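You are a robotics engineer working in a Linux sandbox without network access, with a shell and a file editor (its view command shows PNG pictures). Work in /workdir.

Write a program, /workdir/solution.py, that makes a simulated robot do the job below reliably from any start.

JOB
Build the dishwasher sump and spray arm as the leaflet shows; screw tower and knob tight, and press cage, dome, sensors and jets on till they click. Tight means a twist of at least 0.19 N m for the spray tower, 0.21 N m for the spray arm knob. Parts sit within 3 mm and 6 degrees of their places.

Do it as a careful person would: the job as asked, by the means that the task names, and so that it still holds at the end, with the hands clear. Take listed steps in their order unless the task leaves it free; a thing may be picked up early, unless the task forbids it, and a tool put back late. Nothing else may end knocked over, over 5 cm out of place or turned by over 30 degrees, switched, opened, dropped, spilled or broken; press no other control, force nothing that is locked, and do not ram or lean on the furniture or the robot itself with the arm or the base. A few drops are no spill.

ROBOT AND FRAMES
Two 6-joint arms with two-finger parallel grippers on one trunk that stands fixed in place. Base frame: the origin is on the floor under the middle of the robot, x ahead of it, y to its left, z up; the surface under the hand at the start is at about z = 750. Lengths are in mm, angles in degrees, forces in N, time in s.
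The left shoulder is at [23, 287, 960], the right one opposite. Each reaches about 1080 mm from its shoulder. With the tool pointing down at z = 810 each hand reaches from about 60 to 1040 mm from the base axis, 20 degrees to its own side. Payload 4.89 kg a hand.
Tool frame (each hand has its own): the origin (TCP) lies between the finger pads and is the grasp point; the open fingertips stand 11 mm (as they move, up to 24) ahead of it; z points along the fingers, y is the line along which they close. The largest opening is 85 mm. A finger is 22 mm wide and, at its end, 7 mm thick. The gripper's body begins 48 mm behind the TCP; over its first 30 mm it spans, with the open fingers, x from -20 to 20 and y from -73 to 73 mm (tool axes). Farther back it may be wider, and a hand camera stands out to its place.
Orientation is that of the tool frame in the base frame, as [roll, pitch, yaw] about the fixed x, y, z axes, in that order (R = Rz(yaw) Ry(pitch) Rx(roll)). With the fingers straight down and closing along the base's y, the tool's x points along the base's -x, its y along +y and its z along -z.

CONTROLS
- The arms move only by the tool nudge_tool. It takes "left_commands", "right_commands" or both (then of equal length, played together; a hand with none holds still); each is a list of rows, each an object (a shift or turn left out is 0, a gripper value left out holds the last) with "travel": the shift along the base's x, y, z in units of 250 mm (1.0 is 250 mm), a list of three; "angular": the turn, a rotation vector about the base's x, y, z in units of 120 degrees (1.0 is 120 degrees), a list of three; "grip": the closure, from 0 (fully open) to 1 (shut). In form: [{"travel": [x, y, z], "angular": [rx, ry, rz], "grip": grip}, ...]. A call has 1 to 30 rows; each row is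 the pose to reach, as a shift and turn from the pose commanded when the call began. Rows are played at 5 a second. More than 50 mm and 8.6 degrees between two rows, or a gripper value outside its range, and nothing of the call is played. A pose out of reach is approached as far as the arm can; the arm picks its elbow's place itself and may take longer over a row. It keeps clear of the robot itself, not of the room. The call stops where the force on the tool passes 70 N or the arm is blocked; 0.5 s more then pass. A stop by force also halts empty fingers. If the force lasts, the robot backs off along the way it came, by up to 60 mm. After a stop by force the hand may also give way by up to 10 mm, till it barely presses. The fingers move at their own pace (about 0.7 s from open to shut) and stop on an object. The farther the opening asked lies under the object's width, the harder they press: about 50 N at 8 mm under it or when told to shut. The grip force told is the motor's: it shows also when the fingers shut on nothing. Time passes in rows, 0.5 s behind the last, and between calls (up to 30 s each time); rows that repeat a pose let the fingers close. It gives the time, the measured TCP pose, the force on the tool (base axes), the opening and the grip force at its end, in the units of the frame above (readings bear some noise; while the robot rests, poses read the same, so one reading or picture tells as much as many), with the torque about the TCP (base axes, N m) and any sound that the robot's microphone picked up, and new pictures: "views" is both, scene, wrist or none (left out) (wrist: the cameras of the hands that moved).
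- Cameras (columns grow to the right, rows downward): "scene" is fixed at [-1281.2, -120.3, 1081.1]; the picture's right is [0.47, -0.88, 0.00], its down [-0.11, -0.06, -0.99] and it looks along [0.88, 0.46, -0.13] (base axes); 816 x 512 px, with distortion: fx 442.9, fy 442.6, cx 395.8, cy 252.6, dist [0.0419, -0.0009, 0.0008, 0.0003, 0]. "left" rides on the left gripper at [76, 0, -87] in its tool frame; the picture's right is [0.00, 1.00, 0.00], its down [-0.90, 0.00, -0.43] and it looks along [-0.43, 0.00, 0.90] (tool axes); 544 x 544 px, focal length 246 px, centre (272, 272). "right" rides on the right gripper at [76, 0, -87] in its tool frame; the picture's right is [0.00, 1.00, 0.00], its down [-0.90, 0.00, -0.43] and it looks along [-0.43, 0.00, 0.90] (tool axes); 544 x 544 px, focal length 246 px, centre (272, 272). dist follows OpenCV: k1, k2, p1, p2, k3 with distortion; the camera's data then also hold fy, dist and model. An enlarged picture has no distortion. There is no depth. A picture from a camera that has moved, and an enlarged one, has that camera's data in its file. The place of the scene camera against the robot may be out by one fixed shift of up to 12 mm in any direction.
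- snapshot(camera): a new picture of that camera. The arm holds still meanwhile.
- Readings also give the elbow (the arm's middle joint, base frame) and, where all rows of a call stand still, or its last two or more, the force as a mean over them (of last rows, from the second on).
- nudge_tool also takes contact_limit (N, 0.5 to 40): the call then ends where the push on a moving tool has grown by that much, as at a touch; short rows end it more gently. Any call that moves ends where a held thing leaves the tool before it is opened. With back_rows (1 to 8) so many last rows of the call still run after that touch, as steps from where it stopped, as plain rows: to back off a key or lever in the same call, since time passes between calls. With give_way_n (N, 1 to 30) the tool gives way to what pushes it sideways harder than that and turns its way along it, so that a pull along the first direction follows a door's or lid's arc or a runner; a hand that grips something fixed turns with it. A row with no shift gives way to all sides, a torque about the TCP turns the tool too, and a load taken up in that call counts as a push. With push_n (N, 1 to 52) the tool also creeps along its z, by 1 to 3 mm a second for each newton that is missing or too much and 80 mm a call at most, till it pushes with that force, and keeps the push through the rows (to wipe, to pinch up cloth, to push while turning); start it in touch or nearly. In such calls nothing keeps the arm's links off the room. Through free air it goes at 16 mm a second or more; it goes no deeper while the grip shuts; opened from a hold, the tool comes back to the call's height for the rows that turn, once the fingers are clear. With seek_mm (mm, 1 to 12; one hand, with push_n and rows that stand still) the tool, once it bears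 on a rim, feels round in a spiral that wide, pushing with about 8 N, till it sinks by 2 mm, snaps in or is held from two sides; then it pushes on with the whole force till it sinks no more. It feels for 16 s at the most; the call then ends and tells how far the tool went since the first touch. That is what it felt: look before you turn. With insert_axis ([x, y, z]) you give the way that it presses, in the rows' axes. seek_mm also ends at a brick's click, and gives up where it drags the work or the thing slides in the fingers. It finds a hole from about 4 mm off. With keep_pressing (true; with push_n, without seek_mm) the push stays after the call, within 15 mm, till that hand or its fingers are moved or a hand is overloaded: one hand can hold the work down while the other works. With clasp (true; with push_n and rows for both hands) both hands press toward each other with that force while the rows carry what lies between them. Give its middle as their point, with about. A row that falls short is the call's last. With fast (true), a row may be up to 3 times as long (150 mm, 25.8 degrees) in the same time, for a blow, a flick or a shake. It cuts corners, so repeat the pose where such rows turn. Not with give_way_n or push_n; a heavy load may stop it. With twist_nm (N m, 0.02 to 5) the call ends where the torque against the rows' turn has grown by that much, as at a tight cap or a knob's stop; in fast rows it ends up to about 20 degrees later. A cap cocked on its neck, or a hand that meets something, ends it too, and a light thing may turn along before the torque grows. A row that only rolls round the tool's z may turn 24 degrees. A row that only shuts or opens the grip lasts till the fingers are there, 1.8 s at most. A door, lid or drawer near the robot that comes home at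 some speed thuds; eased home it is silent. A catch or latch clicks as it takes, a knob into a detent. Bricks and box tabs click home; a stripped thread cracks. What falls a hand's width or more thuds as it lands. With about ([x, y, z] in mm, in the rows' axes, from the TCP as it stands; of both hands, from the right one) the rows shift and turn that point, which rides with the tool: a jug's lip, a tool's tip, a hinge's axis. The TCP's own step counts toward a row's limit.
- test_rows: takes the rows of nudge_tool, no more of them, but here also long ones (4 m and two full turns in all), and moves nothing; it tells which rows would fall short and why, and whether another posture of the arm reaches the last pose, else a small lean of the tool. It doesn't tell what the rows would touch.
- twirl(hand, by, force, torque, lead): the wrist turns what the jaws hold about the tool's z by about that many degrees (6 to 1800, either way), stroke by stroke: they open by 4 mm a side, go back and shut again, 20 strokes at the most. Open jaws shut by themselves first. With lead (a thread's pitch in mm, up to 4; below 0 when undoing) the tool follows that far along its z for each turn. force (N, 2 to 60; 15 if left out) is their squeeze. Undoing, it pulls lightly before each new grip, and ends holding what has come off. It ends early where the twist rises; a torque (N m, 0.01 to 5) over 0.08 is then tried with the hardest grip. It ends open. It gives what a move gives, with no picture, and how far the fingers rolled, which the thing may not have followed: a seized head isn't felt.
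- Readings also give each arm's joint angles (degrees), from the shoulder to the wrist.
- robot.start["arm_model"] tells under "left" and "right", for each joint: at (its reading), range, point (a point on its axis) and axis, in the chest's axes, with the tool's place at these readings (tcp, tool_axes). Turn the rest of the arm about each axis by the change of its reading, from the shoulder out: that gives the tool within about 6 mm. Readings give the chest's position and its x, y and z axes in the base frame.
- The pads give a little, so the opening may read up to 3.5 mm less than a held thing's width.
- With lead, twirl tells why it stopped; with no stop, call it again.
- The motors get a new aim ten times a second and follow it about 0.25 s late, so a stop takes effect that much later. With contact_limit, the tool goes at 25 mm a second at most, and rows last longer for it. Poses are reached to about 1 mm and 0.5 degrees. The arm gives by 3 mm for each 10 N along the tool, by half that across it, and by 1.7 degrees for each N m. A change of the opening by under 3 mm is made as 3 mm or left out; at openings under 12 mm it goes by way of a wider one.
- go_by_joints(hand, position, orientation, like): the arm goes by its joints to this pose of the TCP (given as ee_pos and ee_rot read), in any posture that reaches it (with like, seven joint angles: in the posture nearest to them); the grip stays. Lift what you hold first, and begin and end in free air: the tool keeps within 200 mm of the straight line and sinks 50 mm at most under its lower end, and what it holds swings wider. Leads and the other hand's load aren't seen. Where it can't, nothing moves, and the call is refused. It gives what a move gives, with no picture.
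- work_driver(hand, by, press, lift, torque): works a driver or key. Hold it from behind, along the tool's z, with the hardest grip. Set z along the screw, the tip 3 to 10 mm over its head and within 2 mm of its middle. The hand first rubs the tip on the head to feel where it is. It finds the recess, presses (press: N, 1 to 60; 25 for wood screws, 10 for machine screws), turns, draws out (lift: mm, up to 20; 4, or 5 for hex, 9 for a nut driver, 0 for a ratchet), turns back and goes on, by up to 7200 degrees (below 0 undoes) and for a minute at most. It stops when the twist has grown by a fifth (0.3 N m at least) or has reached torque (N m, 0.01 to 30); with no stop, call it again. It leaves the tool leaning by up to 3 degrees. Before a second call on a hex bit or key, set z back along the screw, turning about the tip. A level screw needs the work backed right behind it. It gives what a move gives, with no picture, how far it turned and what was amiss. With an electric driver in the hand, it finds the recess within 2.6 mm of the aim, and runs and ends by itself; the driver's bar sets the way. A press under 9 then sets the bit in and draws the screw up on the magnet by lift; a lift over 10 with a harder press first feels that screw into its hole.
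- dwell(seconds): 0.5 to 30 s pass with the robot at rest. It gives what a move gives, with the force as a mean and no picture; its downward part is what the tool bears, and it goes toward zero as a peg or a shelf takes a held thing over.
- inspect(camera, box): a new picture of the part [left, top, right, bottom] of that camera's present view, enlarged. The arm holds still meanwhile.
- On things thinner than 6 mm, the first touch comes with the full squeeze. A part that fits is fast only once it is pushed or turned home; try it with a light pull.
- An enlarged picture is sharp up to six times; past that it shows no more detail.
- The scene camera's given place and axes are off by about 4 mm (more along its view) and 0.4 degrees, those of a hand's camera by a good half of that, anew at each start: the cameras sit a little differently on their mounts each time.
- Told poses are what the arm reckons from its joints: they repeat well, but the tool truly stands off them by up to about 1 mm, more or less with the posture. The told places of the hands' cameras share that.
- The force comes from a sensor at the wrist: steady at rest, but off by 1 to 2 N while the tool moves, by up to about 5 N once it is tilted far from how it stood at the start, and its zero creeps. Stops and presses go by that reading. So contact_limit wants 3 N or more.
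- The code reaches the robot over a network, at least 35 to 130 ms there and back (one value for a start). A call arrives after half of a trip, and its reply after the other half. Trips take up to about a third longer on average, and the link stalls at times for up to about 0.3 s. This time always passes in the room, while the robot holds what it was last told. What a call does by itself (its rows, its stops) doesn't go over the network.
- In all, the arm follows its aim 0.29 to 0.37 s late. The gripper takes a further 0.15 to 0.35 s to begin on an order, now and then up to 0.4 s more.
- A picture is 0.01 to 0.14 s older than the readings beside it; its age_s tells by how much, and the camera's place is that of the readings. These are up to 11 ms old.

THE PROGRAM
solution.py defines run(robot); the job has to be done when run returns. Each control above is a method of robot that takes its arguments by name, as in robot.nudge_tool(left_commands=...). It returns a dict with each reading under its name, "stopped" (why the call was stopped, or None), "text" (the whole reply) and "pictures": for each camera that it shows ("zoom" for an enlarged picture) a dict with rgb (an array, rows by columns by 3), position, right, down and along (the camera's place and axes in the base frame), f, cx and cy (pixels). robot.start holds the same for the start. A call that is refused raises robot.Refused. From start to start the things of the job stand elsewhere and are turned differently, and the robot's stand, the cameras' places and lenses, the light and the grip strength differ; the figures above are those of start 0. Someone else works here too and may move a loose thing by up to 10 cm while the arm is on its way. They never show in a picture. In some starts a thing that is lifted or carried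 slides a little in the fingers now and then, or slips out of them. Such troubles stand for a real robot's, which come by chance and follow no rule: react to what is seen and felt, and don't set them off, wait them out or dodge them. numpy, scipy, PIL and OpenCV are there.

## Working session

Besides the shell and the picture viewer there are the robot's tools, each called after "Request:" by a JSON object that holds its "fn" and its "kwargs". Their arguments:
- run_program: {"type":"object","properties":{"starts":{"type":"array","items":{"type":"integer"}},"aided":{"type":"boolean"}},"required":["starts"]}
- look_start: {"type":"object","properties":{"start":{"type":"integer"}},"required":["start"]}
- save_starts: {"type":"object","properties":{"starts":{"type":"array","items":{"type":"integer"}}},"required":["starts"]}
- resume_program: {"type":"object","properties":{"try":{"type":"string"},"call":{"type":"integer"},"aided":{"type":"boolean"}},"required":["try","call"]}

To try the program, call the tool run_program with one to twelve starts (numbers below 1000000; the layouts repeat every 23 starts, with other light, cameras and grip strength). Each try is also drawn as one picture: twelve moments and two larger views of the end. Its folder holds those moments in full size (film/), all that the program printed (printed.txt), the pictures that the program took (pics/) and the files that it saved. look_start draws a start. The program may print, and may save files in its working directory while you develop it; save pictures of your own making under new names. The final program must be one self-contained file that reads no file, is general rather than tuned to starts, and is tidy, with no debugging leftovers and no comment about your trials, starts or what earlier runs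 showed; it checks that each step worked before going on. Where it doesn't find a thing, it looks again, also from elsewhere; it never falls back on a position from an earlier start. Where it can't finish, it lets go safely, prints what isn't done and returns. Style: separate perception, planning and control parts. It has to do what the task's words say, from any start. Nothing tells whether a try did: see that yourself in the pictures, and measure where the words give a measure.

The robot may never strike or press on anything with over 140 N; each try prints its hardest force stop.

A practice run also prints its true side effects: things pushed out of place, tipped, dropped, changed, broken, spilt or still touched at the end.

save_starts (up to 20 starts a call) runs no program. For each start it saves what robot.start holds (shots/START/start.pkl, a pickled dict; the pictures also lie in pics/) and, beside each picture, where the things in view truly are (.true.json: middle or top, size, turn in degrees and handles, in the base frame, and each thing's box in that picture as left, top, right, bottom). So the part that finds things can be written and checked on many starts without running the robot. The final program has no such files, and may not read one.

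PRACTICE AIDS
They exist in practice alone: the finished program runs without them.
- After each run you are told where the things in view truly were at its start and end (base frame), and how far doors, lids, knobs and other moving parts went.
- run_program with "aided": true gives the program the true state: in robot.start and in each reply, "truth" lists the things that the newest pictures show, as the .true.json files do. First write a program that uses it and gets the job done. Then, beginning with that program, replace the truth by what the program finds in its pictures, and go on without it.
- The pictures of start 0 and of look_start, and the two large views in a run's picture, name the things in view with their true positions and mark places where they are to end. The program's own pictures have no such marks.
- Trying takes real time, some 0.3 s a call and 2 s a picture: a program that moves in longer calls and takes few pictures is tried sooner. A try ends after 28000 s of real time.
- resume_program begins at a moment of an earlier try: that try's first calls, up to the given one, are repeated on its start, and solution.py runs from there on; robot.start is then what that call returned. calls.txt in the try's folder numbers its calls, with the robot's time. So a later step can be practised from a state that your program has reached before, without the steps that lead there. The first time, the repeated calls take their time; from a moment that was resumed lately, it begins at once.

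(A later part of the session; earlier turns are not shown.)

```bash
cd /workdir && cat src/c_perception.py
```

```text
from b_models import *  # DEV
# ======================================================================================
# Perception
# ======================================================================================


class Camera:
    """A hand's camera. Its mount (pose in the tool frame) is refined from pictures."""

    def __init__(self, picture, tool):
        told = np.eye(4)
        told[:3] = np.column_stack([picture[key] for key in ("right", "down", "along", "position")])
        told[:3, :3] = Rotation.from_matrix(told[:3, :3]).as_matrix()
        self.mount = inverse(tool) @ told
        self.focal = picture["f"]
        self.size = picture["rgb"].shape[0]
        self.grey = np.full(3, 0.55)


class View:
    """A picture of a hand's camera, with the pose and the opening of the hand at that moment."""

    def __init__(self, picture, camera, tool, opening):
        self.camera, self.tool, self.opening = camera, tool, opening
        self.rgb = picture["rgb"]
        self.focal, self.centre = picture["f"], np.array([picture["cx"], picture["cy"]]) - 0.5
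        blur = max(0.8, 0.25 * self.focal / camera.focal)
        self.smooth = cv2.GaussianBlur(self.rgb.astype(np.float32) / 255, (0, 0), blur)
        self.lab = cv2.cvtColor(self.smooth, cv2.COLOR_RGB2Lab) * np.float32([1, 1.3, 1.3])
        self.clear = np.ones(self.rgb.shape[:2], np.uint8)
        for corners in corners_of(hand_boxes(opening)[:7]):
            outline = cv2.convexHull(self.project(carry(tool, corners)).round().astype(np.int32))
            cv2.fillConvexPoly(self.clear, outline, 0)
        margin = 2 * round(3 * self.focal / camera.focal) + 1
        self.clear = cv2.erode(self.clear, np.ones((margin, margin), np.uint8), borderValue=0)
        self.maps = {}

    @property
    def pose(self):
        return self.tool @ self.camera.mount

    @property
    def eye(self):
        return origin(self.pose)

    def depth(self, points):
        return (points - self.eye) @ self.pose[:3, 2]

    def project(self, points):
        pose = self.pose
        local = (np.reshape(points, (-1, 3)) - pose[:3, 3]) @ pose[:3, :3]
        pixels = self.centre + self.focal * local[:, :2] / np.maximum(local[:, 2:], 1)
        return pixels.reshape(*np.shape(points)[:-1], 2)

    def rays(self, pixels):
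        slopes = (np.asarray(pixels, float) - self.centre) / self.focal
        return np.concatenate([slopes, np.ones_like(slopes[..., :1])], axis=-1) @ self.pose[:3, :3].T

    def on_level(self, pixels, height):
        """Where the rays through pixels meet a level plane."""
        rays = self.rays(pixels)
        return self.eye + rays * (height - self.eye[2]) / np.minimum(rays[..., 2:], -1e-3)

    def shows(self, points, screens=()):
        """Which points are in the picture, and behind neither the hand nor one of the given bodies."""
        pixels = self.project(points)
        shown = ((pixels > 0) & (pixels < len(self.rgb) - 1)).all(axis=-1)
        shown[shown] = self.clear[tuple(pixels[shown].round().astype(int).T[::-1])] > 0
        for body in screens:
            shown[shown] = ~body.hides(points[shown], self.eye)
        return shown

    def edge_map(self, blur):
        """Per pixel: the edge's strength times cosine and sine of twice its angle, and whether it is in clear view."""
        blur = 2 ** (round(2 * math.log2(max(blur, 0.7))) / 2)
        if blur not in self.maps:
            lab = cv2.GaussianBlur(self.lab, (0, 0), blur)
            dx, dy = (cv2.Sobel(lab, cv2.CV_32F, *order) * math.hypot(blur, 0.8) / 8 for order in ((1, 0), (0, 1)))
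            xx, yy, xy = (dx * dx).sum(axis=2), (dy * dy).sum(axis=2), (dx * dy).sum(axis=2)
            scale = self.clear / (xx + yy + 2.0)
            self.maps[blur] = np.dstack([(xx - yy) * scale, 2 * xy * scale, self.clear]).astype(np.float32)
        return self.maps[blur]

    def likeness(self, colour):
        """Per pixel, from 0 to 1: how well it suits a colour of the palette, and better than wood does."""
        if colour not in self.maps:
            logs = np.log(self.smooth / np.float32(self.camera.grey) + 0.06)
            red, blue, light = logs[..., 0] - logs[..., 1], logs[..., 2] - logs[..., 1], logs.mean(axis=2)
            own, wood = (
                np.exp(-0.5 * (((red - r) ** 2 + (blue - b) ** 2) / spread ** 2
                               + (light - np.clip(light, dark, bright)) ** 2 / 0.2 ** 2))
                for r, b, spread, dark, bright in (PALETTE[colour], PALETTE["wood"]))
            self.maps[colour] = own / (own + (colour != "wood") * wood + 0.05)
        return self.maps[colour]


def sample(image, pixels):
    """The image's values at any array of pixel positions."""
    count = pixels.size // 2
    flat = np.zeros((count // 1024 + 1, 1024, 2), np.float32)
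    flat.reshape(-1, 2)[:count] = pixels.reshape(-1, 2)
    values = cv2.remap(image, flat, None, cv2.INTER_LINEAR, borderMode=cv2.BORDER_REPLICATE)
    return values.reshape(-1, *image.shape[2:])[:count].reshape(pixels.shape[:-1] + image.shape[2:])


def visible_edges(body, view, others):
    """The body's edges that the view shows, in the body's frame."""
    points, tangents = body.shape.edges(carry(inverse(body.pose), view.eye))
    shown = view.shows(carry(body.pose, points), {body, *others})
    return points[shown], tangents[shown]


def match_edges(view, points, tangents, reach):
    """Seeks an edge of the picture within `reach` mm across each model edge.

    Gives the directions of search (base frame), how far along them the edge lies, and its contrast.
    """
    across = unit(np.cross(tangents, points - view.eye))
    pixel = float(np.median(view.depth(points))) / view.focal
    step = max(0.5 * pixel, reach / 24)
    count = math.ceil(max(reach, 1.5 * pixel) / step) + 2
    offsets = np.arange(-count, count + 1) * step
    start = view.project(points)
    pace = view.project(points + across) - start
    profile = sample(view.lab, start[:, None] + offsets[None, :, None] * pace[:, None])
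    contrast = np.linalg.norm(profile[:, 2:] - profile[:, :-2], axis=-1) * max(pixel, 0.2, step) / step
    before, middle, after = contrast[:, :-2], contrast[:, 1:-1], contrast[:, 2:]
    nearness = np.exp(-(offsets[2:-2] / offsets[-3]) ** 2)
    merit = np.where((middle >= before) & (middle >= after), np.sqrt(middle) * nearness, 0)
    best = np.arange(len(points)), merit.argmax(axis=1)
    bend = np.minimum(before[best] - 2 * middle[best] + after[best], -1e-6)
    distance = offsets[2:-2][best[1]] + step * np.clip(0.5 * (before[best] - after[best]) / bend, -0.5, 0.5)
    return across, distance, np.where(merit[best] > 0, middle[best], 0)


def align(body, views, freedom, reaches, others=(), axes=np.eye(3), riders=(), camera=None):
    """Moves the body, with those that ride on it, till their edges lie on those of the pictures.

    `freedom` tells how far the pose may be off, along and about `axes` (0 holds it);
    `reaches` are the shrinking widths of the search. A given camera's mount is fitted too.
    """
    group = [body, *riders]
    spread = np.hstack([freedom, (3, 3, 3, 0.4, 0.4, 0.4) if camera else np.zeros(6)])
    moved = np.zeros(12)
    for round_, reach in enumerate(reaches):
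        if round_ % 3 == 0:
            edges = [(view, member, *visible_edges(member, view, [*group, *others]))
                     for view in views for member in group]
        slopes, gaps, weights = [np.zeros((0, 12))], [np.zeros(0)], [np.zeros(0)]
        for view, member, points, tangents in edges:
            if len(points) < 5:
                continue
            points = carry(member.pose, points)
            across, distance, contrast = match_edges(view, points, tangents @ member.pose[:3, :3].T, reach)
            mount = view.tool[:3, :3]
            slopes.append(np.hstack([
                across @ axes, np.radians(np.cross(points - body.middle, across)) @ axes,
                -across @ mount, -np.radians(np.cross(points - view.eye, across)) @ mount]))
            gaps.append(distance)
            weights.append(np.clip(contrast / 6 - 0.15, 0, 1))
        slopes, gaps, weights = np.vstack(slopes) * spread, np.hstack(gaps), np.hstack(weights)
        step = np.zeros(12)
        for _ in range(4):
            trust = weights / (1 + ((gaps - slopes @ step) / max(0.15, reach / 4)) ** 2) / max(0.5, reach) ** 2
            step = np.linalg.solve(slopes.T @ (slopes * trust[:, None]) + np.eye(12),
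                                   slopes.T @ (trust * gaps) - moved)
        moved += step
        step *= spread
        motion = shift(axes @ step[:3]) @ turn(axes @ step[3:6], body.middle)
        for member in group:
            member.pose = motion @ member.pose
        if camera:
            camera.mount = shift(step[6:9]) @ turn(step[9:], origin(camera.mount)) @ camera.mount


def grid(reach, step):
    """Level offsets that fill a disc."""
    line_ = np.arange(-(reach // step), reach // step + 1) * step
    offsets = np.array([(x, y, 0.0) for x in line_ for y in line_])
    return offsets[np.linalg.norm(offsets, axis=1) <= reach]


def thinned(count, *arrays):
    keep = np.linspace(0, len(arrays[0]) - 1, min(count, len(arrays[0]))).astype(int)
    return [array[keep] for array in arrays]


def edge_support(view, points, tangents, offsets, tolerance):
    """For each offset of some model edges: the mean support by the picture's edges, and the share in view."""
    moved = offsets[:, None] + points
    start = view.project(moved)
    dx, dy = np.moveaxis(unit(view.project(moved + tangents) - start), -1, 0)
    blur = tolerance * view.focal / max(float(np.median(view.depth(moved))), 60)
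    cosine, sine, clear = np.moveaxis(sample(view.edge_map(blur), start), -1, 0)
    share = clear.mean(axis=1)
    return (cosine * (dy * dy - dx * dx) - 2 * sine * dx * dy).mean(axis=1) / np.maximum(share, 0.6), share


def peaks(scores, places, count, distance):
    """Indices of the best scores whose places lie apart."""
    found, free = [], np.ones(len(scores), bool)
    while free.any() and len(found) < count:
        found.append(int(np.where(free, scores, -np.inf).argmax()))
        free &= np.linalg.norm(places - places[found[-1]], axis=1) > distance
    return found


def find_housing(view, table):
    """The housing in a view, and how well it fits: first its rim, then the turn that suits its ports."""
    centre = view.eye * (1, 1, 0) + Z * table
    offsets = grid(600, 6)
    rim, _ = edge_support(view, *circle(centre + Z * 43, 107, 12), offsets, 2.5)
    found = []
    for index in peaks(rim, offsets, 3, 60):
        body = Body(HOUSING, shift(centre + offsets[index]))
        points, tangents = thinned(400, *HOUSING.edges(carry(inverse(body.pose), view.eye)))
        tops = points[:, 2] > 42
        nearby = grid(6, 3)
        trials = [(pose, edge_support(view, carry(pose, points[tops]), tangents[tops] @ pose[:3, :3].T, nearby, 1.5)[0])
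                  for pose in (body.pose @ turn(Z * yaw) for yaw in range(0, 360, 4))]
        pose, support = max(trials, key=lambda trial: trial[1].max())
        body.pose = shift(nearby[support.argmax()]) @ pose
        align(body, [view], (10, 10, 5, 0, 0, 5), (4, 3, 3, 2, 2, 1.5))
        points, tangents = visible_edges(body, view, ())
        if len(points) > 100:
            support, _ = edge_support(view, carry(body.pose, points), tangents @ body.pose[:3, :3].T, np.zeros((1, 3)), 0.7)
            found.append((support[0], body))
    return max(found, key=lambda pair: pair[0], default=(0, None))


def visible_faces(body, view, others):
    """Points of the body's surface that face the camera, and their colours."""
    points, normals, colours = thinned(600, body.shape.points, body.shape.normals, body.shape.colours)
    points = carry(body.pose, points)
    shown = (normals @ body.pose[:3, :3].T * unit(view.eye - points)).sum(axis=1) > 0.35
    shown[shown] = view.shows(points[shown], {body, *others})
    return points[shown], colours[shown]


def colour_support(view, points, colours, offsets):
    """For each offset of some coloured points: how well the picture's colours suit them."""
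    pixels = view.project(offsets[:, None] + points)
    return sum(sample(view.likeness(colour), pixels[:, colours == colour]).sum(axis=1)
               for colour in set(colours)) / len(points)


def supports(body, view, others, offsets, tolerance, within=math.inf, count=400):
    """For each offset of a body: the support by the view's edges and by its colours, from 0 to 1.

    Only what lies `within` that distance of the body's axis counts.
    """
    edges, tangents = visible_edges(body, view, others)
    near = np.hypot(*edges[:, :2].T) < within
    edges, tangents = thinned(count, edges[near], tangents[near])
    faces, colours = visible_faces(body, view, others)
    near = np.hypot(*carry(inverse(body.pose), faces)[:, :2].T) < within
    faces, colours = thinned(count // 2, faces[near], colours[near])
    if len(edges) < 20 or len(faces) < 8:
        return np.zeros((2, len(offsets)))
    return (edge_support(view, carry(body.pose, edges), tangents @ body.pose[:3, :3].T, offsets, tolerance)[0],
            colour_support(view, faces, colours, offsets))


def match(body, view, others=(), tolerance=0.4):
    """How well a view shows a body at its pose, from 0 to 1."""
    return float(np.prod(supports(body, view, others, np.zeros((1, 3)), tolerance)))


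def rest_poses(shape, tilts):
    """Poses of a shape on a level top, with its middle over the origin, for given tilts."""
    poses = []
    for angle in tilts:
        pose = turn(Y * angle) @ shift(-shape.middle)
        pose = shift(-Z * carry(pose, shape.points)[:, 2].min()) @ pose
        yaws = range(0, 360, 12) if shape.wide or angle % 180 else (0,)
        poses += [turn(Z * yaw) @ pose for yaw in yaws]
    return poses


def orient(body, views, period, others=()):
    """Turns a body about its own axis to where it suits the views best."""
    step = min(8, 200 / body.shape.radius)
    tolerance = step * body.shape.radius / 130 if body.shape.wide else 0.4
    poses = [body.pose @ turn(Z * angle) for angle in np.arange(-period / 2, period / 2, step)]
    body.pose = max(poses, key=lambda pose: sum(
        match(Body(body.shape, pose), view, others, tolerance) for view in views))


def spot(kind, view, places, tilts, others=(), tries=3):
    """Seeks parts of a kind at some places of support. Gives pairs (score, body), the best first."""
    shape = kind.shape
    blur = 0.4 * min(shape.radius, 30) * view.focal / float(np.median(view.depth(places)))
    small = cv2.resize(view.likeness(shape.colour) * view.clear, None, fx=0.25, fy=0.25, interpolation=cv2.INTER_AREA)
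    middles = places + Z * min(shape.height / 2, shape.radius)
    tint = sample(cv2.GaussianBlur(small, (0, 0), blur / 4), (view.project(middles) - 1.5) / 4)
    places = places[(tint > (0.4 if shape.wide else 0.12)) & view.shows(middles)]
    tiles = np.unique(places[:, :2] // 120, axis=0, return_inverse=True)[1].ravel()
    trials = []
    for tile, pose in itertools.product(np.unique(tiles), rest_poses(shape, tilts)):
        inside = places[tiles == tile]
        centre = inside[np.linalg.norm(inside - inside.mean(axis=0), axis=1).argmin()]
        edges, colours = supports(Body(shape, shift(centre) @ pose), view, (), inside - centre,
                                  2 if shape.wide else 1, 60, 100)
        scores = colours * (edges + 0.5)
        trials += [(scores[index], shift(inside[index]) @ pose) for index in peaks(scores, inside, tries, 12)]
    if not trials:
        return []
    scores, poses = map(np.array, zip(*trials))
    marks = np.array([[0, 0, 0, 1], [0, 0, shape.height, 1], [30 * shape.wide, 0, 0, 1]]).T
    found = []
    for index in peaks(scores, (poses @ marks).reshape(len(poses), -1), tries, 10):
        body = Body(shape, poses[index])
        slant = 8 if 1 < tilt(body.pose) < 179 else 0
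        if shape.wide:
            orient(body, [view], 24, others)
        align(body, [view], (3, 3, 0, slant, slant, 5), (4, 3, 2, 1.5) if shape.wide else (2, 1.5), others)
        if kind.period and not shape.wide:
            orient(body, [view], kind.period, others)
        align(body, [view], (3, 3, 0, slant, slant, 5), (1.5, 1, 1, 0.7), others)
        found.append((match(body, view, others), body))
    return sorted(found, key=lambda pair: -pair[0])


def find_tray(view, centre, yaw):
    """The tray near a place on the table, from its colour and then its edges; None if there is none."""
    places = centre + grid(230, 3) + Z * TRAY_FLOOR
    wooden = (sample(view.likeness("wood"), view.project(places)) > 0.6) & view.shows(places)
    if wooden.sum() < 2500:
        return None
    body = Body(TRAY, shift(*np.median(places[wooden], axis=0)[:2], centre[2]))
    rim = stacked([solid.edges(None, 8) for solid in TRAY.solids[1:]])
    points, tangents = (column[rim[0][:, 2] == TRAY_RIM] for column in rim)
    nearby = grid(36, 2.5)
    trials = [(pose, edge_support(view, carry(pose, points), tangents @ pose[:3, :3].T, nearby, 2)[0])
              for pose in (body.pose @ turn(Z * (yaw + angle)) for angle in range(-30, 31, 2))]
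    pose, support = max(trials, key=lambda trial: trial[1].max())
    body.pose = shift(nearby[support.argmax()]) @ pose
    align(body, [view], (3, 3, 0, 0, 0, 2), (3, 2, 1.5, 1.5, 1, 1))
    return body if match(body, view, tolerance=1) > 0.4 else None


def find_table_edge(view, frame):
    """The table's left edge as a pose whose y runs along it: the line where the bright top ends."""
    along = np.arange(BENCH_FRONT + 40, BENCH_BACK, 3)[:, None] * Y
    offsets = np.arange(-BENCH_WIDTH - 60, -BENCH_WIDTH + 90, 0.5)[:, None, None] * X
    trials = []
    for angle in np.arange(-12, 12.1, 0.5):
        pose = frame @ turn(Z * angle)
        inner, outer = (view.project(carry(pose, along + offsets + side * X)) for side in (1.5, -1.5))
        drop = np.clip(sample(view.lab[..., 0], inner) - sample(view.lab[..., 0], outer), -8, 8)
        plain = sample(view.likeness("white") * view.clear, inner) * (1 - sample(view.likeness("wood"), outer))
        scores = (drop * plain).mean(axis=1)
        trials.append((scores.max(), pose @ shift(offsets[scores.argmax(), 0])))
    score, pose = max(trials, key=lambda trial: trial[0])
    return pose if score > 2 else None


def calibrate(housing, views):
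    """Fits the housing's pose and the camera's mount and white balance to views from several sides."""
    camera, fits = views[0].camera, []
    pose, mount = housing.pose, camera.mount
    for offset in (np.zeros(3), *3 * ring(4)):
        housing.pose, camera.mount = pose, shift(offset) @ mount
        align(housing, views, (10, 10, 0, 0, 0, 5), (8, 6, 5, 4, 3, 3), camera=camera)
        align(housing, views, (3, 3, 3, 0, 0, 2), (3, 2, 2, 1.5, 1, 1, 0.7, 0.5, 0.5), camera=camera)
        camera.grey = np.median(np.vstack([sample(view.smooth, view.project(visible_faces(housing, view, ())[0]))
                                           for view in views]), axis=0)
        fits.append((min(match(housing, view) for view in views), housing.pose, camera.mount, camera.grey))
        if fits[-1][0] > 0.66:
            break
    score, housing.pose, camera.mount, camera.grey = max(fits, key=lambda fit: fit[0])
    return score


def follow(kind, body, view, others, play=2.5):
    """Fits a part at rest to a new view, and tells how well it shows there."""
    fallen = tilt(body.pose) > 1
    align(body, [view], (play, play, 0, 0, 0, 3 * (fallen or kind.period > 0)), (play, 1.5, 1, 1, 0.7, 0.5), others)
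    return match(body, view, others)


def pin_down(kind, body, views, others):
    """Fits a part in any attitude to two views. Its distance from the first is sought with the second."""
    offsets = np.arange(-45, 45, 1.0)[:, None] * unit(body.middle - views[0].eye)
    edges, colours = supports(body, views[1], (), offsets, 1)
    body.pose = shift(offsets[(colours * (edges + 0.5)).argmax()]) @ body.pose
    align(body, views, (3, 3, 3, 8, 8, 8), (3, 3, 2, 2, 1.5, 1), others)
    if kind.period and not kind.shape.wide:
        orient(body, views, kind.period, others)
    align(body, views, (2, 2, 2, 4, 4, 4), (1, 1, 0.7, 0.5), others)
    return min(match(body, view, others) for view in views)


def fit_in_hand(kind, view, guess):
    """The pose of a held part in the tool frame, which may have slid between the pads, and its score."""
    axes, pivot = view.tool[:3, :3], carry(view.tool, Z * 15)
    offsets = grid(12, 1.5)[:, (0, 2, 1)] @ axes.T
    trials = []
    for angle in range(-24, 25, 6):
        pose = turn(axes[:, 1] * angle, pivot) @ view.tool @ guess
        edges, colours = supports(Body(kind.shape, pose), view, (), offsets, 0.8, 80, 150)
        scores = colours * (edges + 0.5) - 0.004 * np.linalg.norm(offsets, axis=1) - 0.002 * abs(angle)
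        trials.append((scores.max(), shift(offsets[scores.argmax()]) @ pose))
    fits = []
    for pose, bonus in ((view.tool @ guess, 0.05), (max(trials, key=lambda trial: trial[0])[1], 0)):
        body = Body(kind.shape, pose)
        align(body, [view], (2, 0.5, 2, 0.5, 4, 2 * bool(kind.period)), (2, 1.5, 1, 1, 0.7, 0.5, 0.4), axes=axes)
        fits.append((match(body, view) + bonus, inverse(view.tool) @ body.pose))
    return max(fits, key=lambda fit: fit[0])


def seen_apart(shape, view, first, second):
    """How far a shape at two poses seems to be apart, across the line of sight."""
    points = thinned(100, shape.points[np.hypot(*shape.points[:, :2].T) < 80])[0]
    pixels = view.project(carry(first, points)) - view.project(carry(second, points))
    return float(np.linalg.norm(pixels, axis=1).mean() * view.depth(carry(first, shape.middle)) / view.focal)
```

```bash
cd /workdir && cat src/d_scene.py src/g_job.py
```

```text
from c_perception import *  # DEV
def note(*things): pass  # DEV
@dataclass(eq=False)
class Part:
    """One part to be fitted."""
    kind: Kind
    place: tuple
    state: str = "loose"        # then "held", "seated" and "done"
    body: Body = None           # None while it is not known where the part is
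    mount: np.ndarray = None    # its pose on the housing, or on the spray arm, once it is seated
    last_seen: np.ndarray = None
    turned: float = 0           # how far it has been screwed on

    @property
    def upright(self):
        return tilt(self.body.pose) < 12 or self.kind.shape is BALL

    def lose(self):
        if self.body:
            self.last_seen = self.body.middle
        self.state, self.body, self.mount, self.turned = "loose", None, None, 0


class Scene:
    """All that is known of the bench and of the things on it."""
    UPRIGHT, FALLEN = (0,), (90, 110, 180)

    def __init__(self, housing):
        self.housing, self.frame = housing, housing.pose.copy()
        self.table, self.forward = self.frame[2, 3], heading(self.frame) + 90
        self.wall = self.frame @ shift(-BENCH_WIDTH, 0, 0)
        self.leaflet = Body(LEAFLET, self.frame @ shift(0, BENCH_BACK, 0) @ turn(-X * LEAFLET_LEAN))
        self.trays, self.holders, self.mistakes = {}, [], []
        self.parts = [Part(kind, (side * kind.place[0], *kind.place[1:])) for kind in KINDS.values()
                      for side in ((1, -1) if kind.fit == "jet" else (1,))]
        self.arm, = (part for part in self.parts if part.kind.shape is SPRAY_ARM)
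        self.jets = [part for part in self.parts if part.kind.fit == "jet"]

    def bodies(self, *without):
        known = [self.housing, *self.trays.values(), *self.holders, *(part.body for part in self.parts if part.body)]
        return [body for body in known if body not in without]

    def floor(self, points):
        """Height of the table, tray or deck under some points."""
        heights = np.full(points.shape[:-1], self.table)
        for tray in self.trays.values():
            heights[(abs(carry(inverse(tray.pose), points)[..., :2]) < TRAY_SIZE / 2).all(axis=-1)] += TRAY_FLOOR
        on_deck = np.linalg.norm((points - origin(self.housing.pose))[..., :2], axis=-1) < HOUSING.radius
        return np.where(on_deck, self.table + DECK_HEIGHT, heights)

    def obstacles(self, *without):
        """The topmost points of all that stands over the floor."""
        points = np.vstack([body.points[body.shape.normals @ body.pose[2, :3] > -0.3]
                            for body in (self.leaflet, *self.bodies(*without))])
        points = points[points[:, 2] > self.floor(points) + 0.5]
        points = points[np.argsort(-points[:, 2])]
        return points[np.unique(points[:, :2] // 2 @ (1, 10000), return_index=True)[1]]

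    def places(self, centre, reach, step):
        """Points of the floor round a centre that lie on the bench."""
        points = centre + grid(reach, step)
        points[:, 2] = self.floor(points)
        x, y, _ = carry(inverse(self.frame), points).T
        return points[(carry(inverse(self.wall), points)[:, 0] > 0) & (x < BENCH_WIDTH) & (y > BENCH_FRONT)
                      & (carry(inverse(self.leaflet.pose), points)[:, 1] < 30)]

    def side_of(self, point):
        return "left" if carry(inverse(self.frame), point)[0] < -40 else "right"

    def base(self, part):
        return self.arm.body if part in self.jets else self.housing

    def home(self, part):
        return self.base(part).pose @ shift(part.place)

    def add_tray(self, side, view):
        """Finds a tray with its holder ring, and beside the left one the wall."""
        tray = find_tray(view, carry(self.frame, X * SIDES[side] * TRAY_OFFSET), heading(self.frame))
        if tray:
            shape, place = HOLDERS[side]
            holder = Body(shape, tray.pose @ shift(*place, TRAY_FLOOR))
            align(holder, [view], (3, 3, 0, 0, 0, 0), (4, 3, 2, 1.5))
            self.trays[side] = tray
            self.holders.append(holder)
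            edge = find_table_edge(view, self.frame) if side == "left" else None
            if edge is not None:
                self.wall = edge @ shift(-WALL_GAP, 0, 0)
        return bool(tray)

    def discover(self, sights, parts, tilts):
        """Seeks those of some parts that are missing, in views that are each given with a centre and a reach."""
        missing = [part for part in parts if not part.body]
        found = []
        for kind, (view, centre, reach) in itertools.product(dict.fromkeys(part.kind for part in missing), sights):
            places = self.places(centre, reach, 4.3 if kind.shape.wide else 2.5)
            if len(places) and (tilts == self.UPRIGHT or not kind.shape.wide):
                found += [(*find, kind, view) for find in spot(kind, view, places, tilts, self.bodies(), 5)]
        for score, body, kind, view in sorted(found, key=lambda find: -find[0]):
            waiting = [part for part in missing if part.kind is kind and not part.body]
            if waiting and score > (0.45 if tilts == self.UPRIGHT else 0.15) and self.is_new(body, view):
                waiting[0].body = body
                note("found", kind.name, score, body.middle, tilt(body.pose))  # DEV

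    def is_new(self, body, view):
        """Whether a body shows neither where a known part does nor where one was wrongly seen before."""
        if any(shape is body.shape and np.linalg.norm(body.middle - place) < 8 for shape, place in self.mistakes):
            return False
        return not any(front.hides(thinned(100, back.points)[0], view.eye).mean() > 0.4
                       for part in self.parts if part.body
                       for front, back in ((body, part.body), (part.body, body)))

    def update(self, view, centre, reach, wanted):
        """Checks the loose parts in a view, and seeks a wanted one and all that are no longer where they were."""
        loose = [part for part in self.parts if part.state == "loose"]
        sought = [wanted]
        for part in loose:
            if not part.body or np.linalg.norm((part.body.middle - centre)[:2]) > reach:
                continue
            others = self.bodies(part.body)
            if view.shows(thinned(100, part.body.points)[0], others).mean() > 0.6 \
                    and follow(part.kind, part.body, view, others) < (0.12 if tilt(part.body.pose) > 1 else 0.3):
                note("gone", part.kind.name)  # DEV
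                part.lose()
                sought.append(part)
        self.discover([(view, centre, reach)], loose, self.UPRIGHT)
        self.discover([(view, centre, reach)], dict.fromkeys(sought), self.FALLEN)

    def restack(self):
        for part in self.parts:
            if part.mount is not None:
                part.body.pose = self.base(part).pose @ part.mount

    def follow_housing(self, view, anywhere=False):
        """Fits the housing, with what sits on it, to a view; tells whether it shows there."""
        before = self.housing.pose
        found = find_housing(view, self.table)[1] if anywhere else None
        if found:
            self.housing.pose = shift(found.pose[:2, 3], self.table) @ turn(Z * heading(found.pose))
            self.restack()
        riders = [part.body for part in self.parts if part.mount is not None and part not in (self.arm, *self.jets)]
        align(self.housing, [view], (2, 2, 0, 0, 0, 1.5), (3, 2, 1.5, 1, 0.7, 0.5), self.bodies(), riders=riders)
        self.restack()
        score = match(self.housing, view, self.bodies())
        note("housing", score, origin(self.housing.pose) - origin(before), heading(self.housing.pose))  # DEV
        if score < 0.3:
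            self.housing.pose = before
            self.restack()
        return score >= 0.3

    def follow_arm(self, view, anywhere=False):
        """Fits the spray arm, which spins and rocks on its tower, to a view; tells whether it shows there."""
        body = self.arm.body
        before = body.pose
        riders = [jet.body for jet in self.jets if jet.mount is not None]
        others = self.bodies(body, *riders)
        if anywhere:
            body.pose = shift(origin(self.home(self.arm))) @ turn(Z * heading(before))
            orient(body, [view], 180, others)
        self.arm.mount = inverse(self.housing.pose) @ body.pose
        self.restack()
        align(body, [view], (0.5, 0.5, 0.3, 0.3, 1.5, 1.5), (4, 3, 2, 1.5, 1, 0.7, 0.5), others,
              axes=body.pose[:3, :3], riders=riders)
        score = match(body, view, self.bodies())
        note("arm", score, rotation_vector(inverse(self.housing.pose) @ body.pose), carry(inverse(self.home(self.arm)), origin(body.pose)))  # DEV
        self.arm.mount = inverse(self.housing.pose) @ (body.pose if score >= 0.3 else before)
        self.restack()
        return score >= 0.3

    def seen_on_seat(self, part, view):
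        """The pose in which a view shows a seated part; None if it does not show there."""
        body, others = Body(part.kind.shape, part.body.pose), self.bodies(part.body)
        if part.kind.period and not body.shape.wide:
            orient(body, [view], part.kind.period, others)
        score = follow(part.kind, body, view, others, 1.5)
        note("seated", score, origin(inverse(part.body.pose) @ body.pose), heading(inverse(part.body.pose) @ body.pose))  # DEV
        return body.pose if score > 0.2 else None
from f_control import *  # DEV
# ======================================================================================
# The job
# ======================================================================================


class Failure(Exception):
    """The job cannot be finished."""


class Job:
    """The leaflet's steps, each tried till it has worked."""
    TRIES = 10

    def __init__(self, robot):
        self.robot = robot
        self.hands = {side: Hand(robot, side) for side in SIDES}
        self.scene, self.workers, self.busy = None, {}, set(SIDES)

    def worker(self, side):
        """The worker of one side, with the other hand out of its way."""
        for other in self.busy - {side}:
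            self.workers[other].park()
        self.busy = {side}
        return self.workers[side]

    def persist(self, what, step, *arguments):
        """Runs a step again after each setback."""
        for attempt in range(self.TRIES):
            try:
                return step(*arguments)
            except Setback as setback:
                print(f"{what}: {setback}; looking again")
                for side in self.busy:
                    self.hands[side].lift(25)
        raise Failure(f"{what} went wrong {self.TRIES} times")

    def sight_housing(self):
        """Finds the housing in the first pictures, or else from other places."""
        views = [View(self.robot.start["pictures"][side], hand.camera, hand.pose, hand.opening)
                 for side, hand in self.hands.items()]
        for place in ((650, 0), (650, 200), (650, -200), (800, 0), (500, 0), None):
            score, housing = max((find_housing(view, TABLE_HEIGHT) for view in views), key=lambda find: find[0])
            if score > 0.52:
                return housing
            if place:
                left, right = self.hands.values()
                left.move(tool_pose(PARKING["left"], 0))
                right.move(tool_pose((*place, TABLE_HEIGHT + 330), 0), rest=2)
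                views = [right.look(carry(right.pose, Z * 300), 1000)]
        raise Failure("the housing is nowhere to be seen")

    def set_up(self):
        """Finds the housing and learns from it how the cameras sit and how high the table is."""
        housing, heights = self.sight_housing(), []
        self.use_scene(Scene(housing))
        for side in SIDES:
            self.persist("calibrating the camera", self.calibrate, side)
            heights.append(housing.pose[2, 3])
        housing.pose[2, 3] = np.mean(heights)
        self.use_scene(Scene(housing))

    def use_scene(self, scene):
        self.scene = scene
        self.workers = {side: Worker(hand, scene) for side, hand in self.hands.items()}

    def calibrate(self, side):
        score = self.worker(side).calibrate()
        note("calibrated", side, score, origin(self.scene.housing.pose), origin(self.hands[side].camera.mount))  # DEV
        if score < 0.55:
            self.worker(side).find_housing()
            raise Setback("the pictures do not agree")

    def survey(self):
        """Finds the trays, the wall and the parts."""
        scene, sights = self.scene, []
        centre = carry(scene.frame, Y * (BENCH_BACK - 45))
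        view = self.worker("right").observe(centre, 330, 260, 20)
        scene.discover([(view, centre, 150)], [scene.arm], scene.UPRIGHT)
        for side in ("right", "left"):
            centre = carry(scene.frame, X * SIDES[side] * TRAY_OFFSET)
            for yaw in (0, 40, -40):
                view = self.worker(side).observe(centre, 360, 205, 5, scene.forward + yaw)
                if side in scene.trays or scene.add_tray(side, view):
                    break
            else:
                raise Setback("a tray does not show")
            sights.append((view, centre, 260))
        parts = [part for part in scene.parts if part is not scene.arm]
        scene.discover(sights, parts, scene.UPRIGHT)
        scene.discover(sights, parts, scene.FALLEN)

    def search(self, part):
        """Looks for a missing part: where it was last, then all over the bench, then more closely."""
        scene = self.scene
        places = [] if part.last_seen is None else [(part.last_seen, 260, 170, 0)]
        places += [(carry(scene.frame, (x, y, 0)), 340, 220, 0)
                   for x, y in ((0, 0), (-TRAY_OFFSET, 0), (TRAY_OFFSET, 0), (0, BENCH_BACK - 60))]
        places += [(carry(scene.frame, (x, y, 0)), 210, 120, slant) for slant in (0, 30)
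                   for x in (-330, -180, 0, 180, 330) for y in (-90, 90)]
        for centre, height, reach, slant in places:
            centre = np.array([*centre[:2], scene.table])
            view = self.worker(scene.side_of(centre)).observe(centre, height, reach, slant)
            scene.update(view, centre, reach, part)
            if part.body:
                return
        raise Failure(f"the {part.kind.name} is nowhere to be seen")

    def fetch(self, part):
        """Takes a loose part so that it can be seated, putting it down in between as often as that needs."""
        for _ in range(4):
            if not part.body:
                self.search(part)
            worker = self.worker(self.scene.side_of(part.body.middle))
            angle = clear_angle(self.scene, part)
            if angle is not None:
                worker.turn_arm(angle)
            worker.locate(part)
            worker.pick(part)
            if worker.grip.direct:
                return
            worker.put_down()
        raise Setback("it does not come to stand upright")

    def fit(self, part):
        """Takes a part, seats it, and presses or screws it home. Jets are pressed later, two at a time."""
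        for hand in self.hands.values():
            hand.clicks *= part.state == "seated"
        if part.state == "loose":
            self.fetch(part)
        worker = self.worker(min(self.busy))
        if part.state == "held":
            worker.seat(part)
        worker.check_seat(part)
        if part.kind.fit == "jet":
            return
        if part.kind.fit != "loose":
            (worker.screw if part.kind.fit == "screw" else worker.press)(part)
            part.mount = shift(-Z * part.kind.rest) @ part.mount
            self.scene.restack()
        part.state = "done"

    def press_jets(self, pair):
        """Presses two jets that face each other at once, so that neither the spray arm nor the housing tips."""
        scene, hands = self.scene, list(self.hands.values())
        for jet in pair:
            if jet.state != "seated":
                self.fit(jet)
        self.worker("left").turn_arm(0)
        scene.arm.mount = level(scene.arm.mount)
        scene.restack()
        pair = sorted(pair, key=lambda jet: carry(inverse(scene.housing.pose), jet.body.middle)[0])
        self.busy, heights = set(SIDES), []
        for worker, jet in zip(self.workers.values(), pair):
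            tool, opening = worker.planner.pressing(jet)
            if tool is None:
                raise Setback("there is no room to press them")
            worker.travel(shift(Z * 20) @ tool, opening)
            worker.hand.clicks = 0
            heights.append(worker.hand.pose[2, 3] - tool[2, 3])
        zero = np.array([hand.force[2] for hand in hands])
        lower_together(hands, heights)
        for _ in range(12):
            push = np.array([hand.force[2] for hand in hands]) - zero
            note("jets", push, hands[0].clicks, [hand.pose[2, 3] for hand in hands])  # DEV
            if hands[0].clicks >= 2 or push.min() > 50 or not lower_together(hands, np.clip(0.3 * (53 - push), 0, 2.5)):
                break
        lower_together(hands, (-50, -50))
        for hand in hands:
            hand.aim = hand.pose
        if hands[0].clicks < 2 and push.min() < 48:
            raise Setback("they have not clicked")
        for jet in pair:
            jet.state = "done"

    def build(self):
        self.set_up()
        self.persist("looking over the bench", self.survey)
        for part in self.scene.parts:
            self.persist(part.kind.name, self.fit, part)
        for pair in (self.scene.jets[:2], self.scene.jets[2:]):
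            self.persist("pressing the jets", self.press_jets, pair)
        self.persist("setting the spray arm straight", self.worker("left").turn_arm, 0)

    def withdraw(self):
        """Puts down what is still held and takes the hands away."""
        for worker in self.workers.values():
            try:
                if worker.part:
                    worker.put_down()
                worker.park()
            except (Setback, self.robot.Refused) as trouble:
                print(f"clearing the {worker.hand.side} hand: {trouble}")


def run(robot):
    job = Job(robot)
    try:
        job.build()
    except (Failure, robot.Refused) as trouble:
        print(f"Stopped: {trouble}.")
    job.withdraw()
    parts = job.scene.parts if job.scene else []
    undone = [part.kind.name for part in parts if part.state != "done"] if parts else list(KINDS)
    print("Not done: " + ", ".join(undone) + "." if undone else "All parts are fitted.")
```

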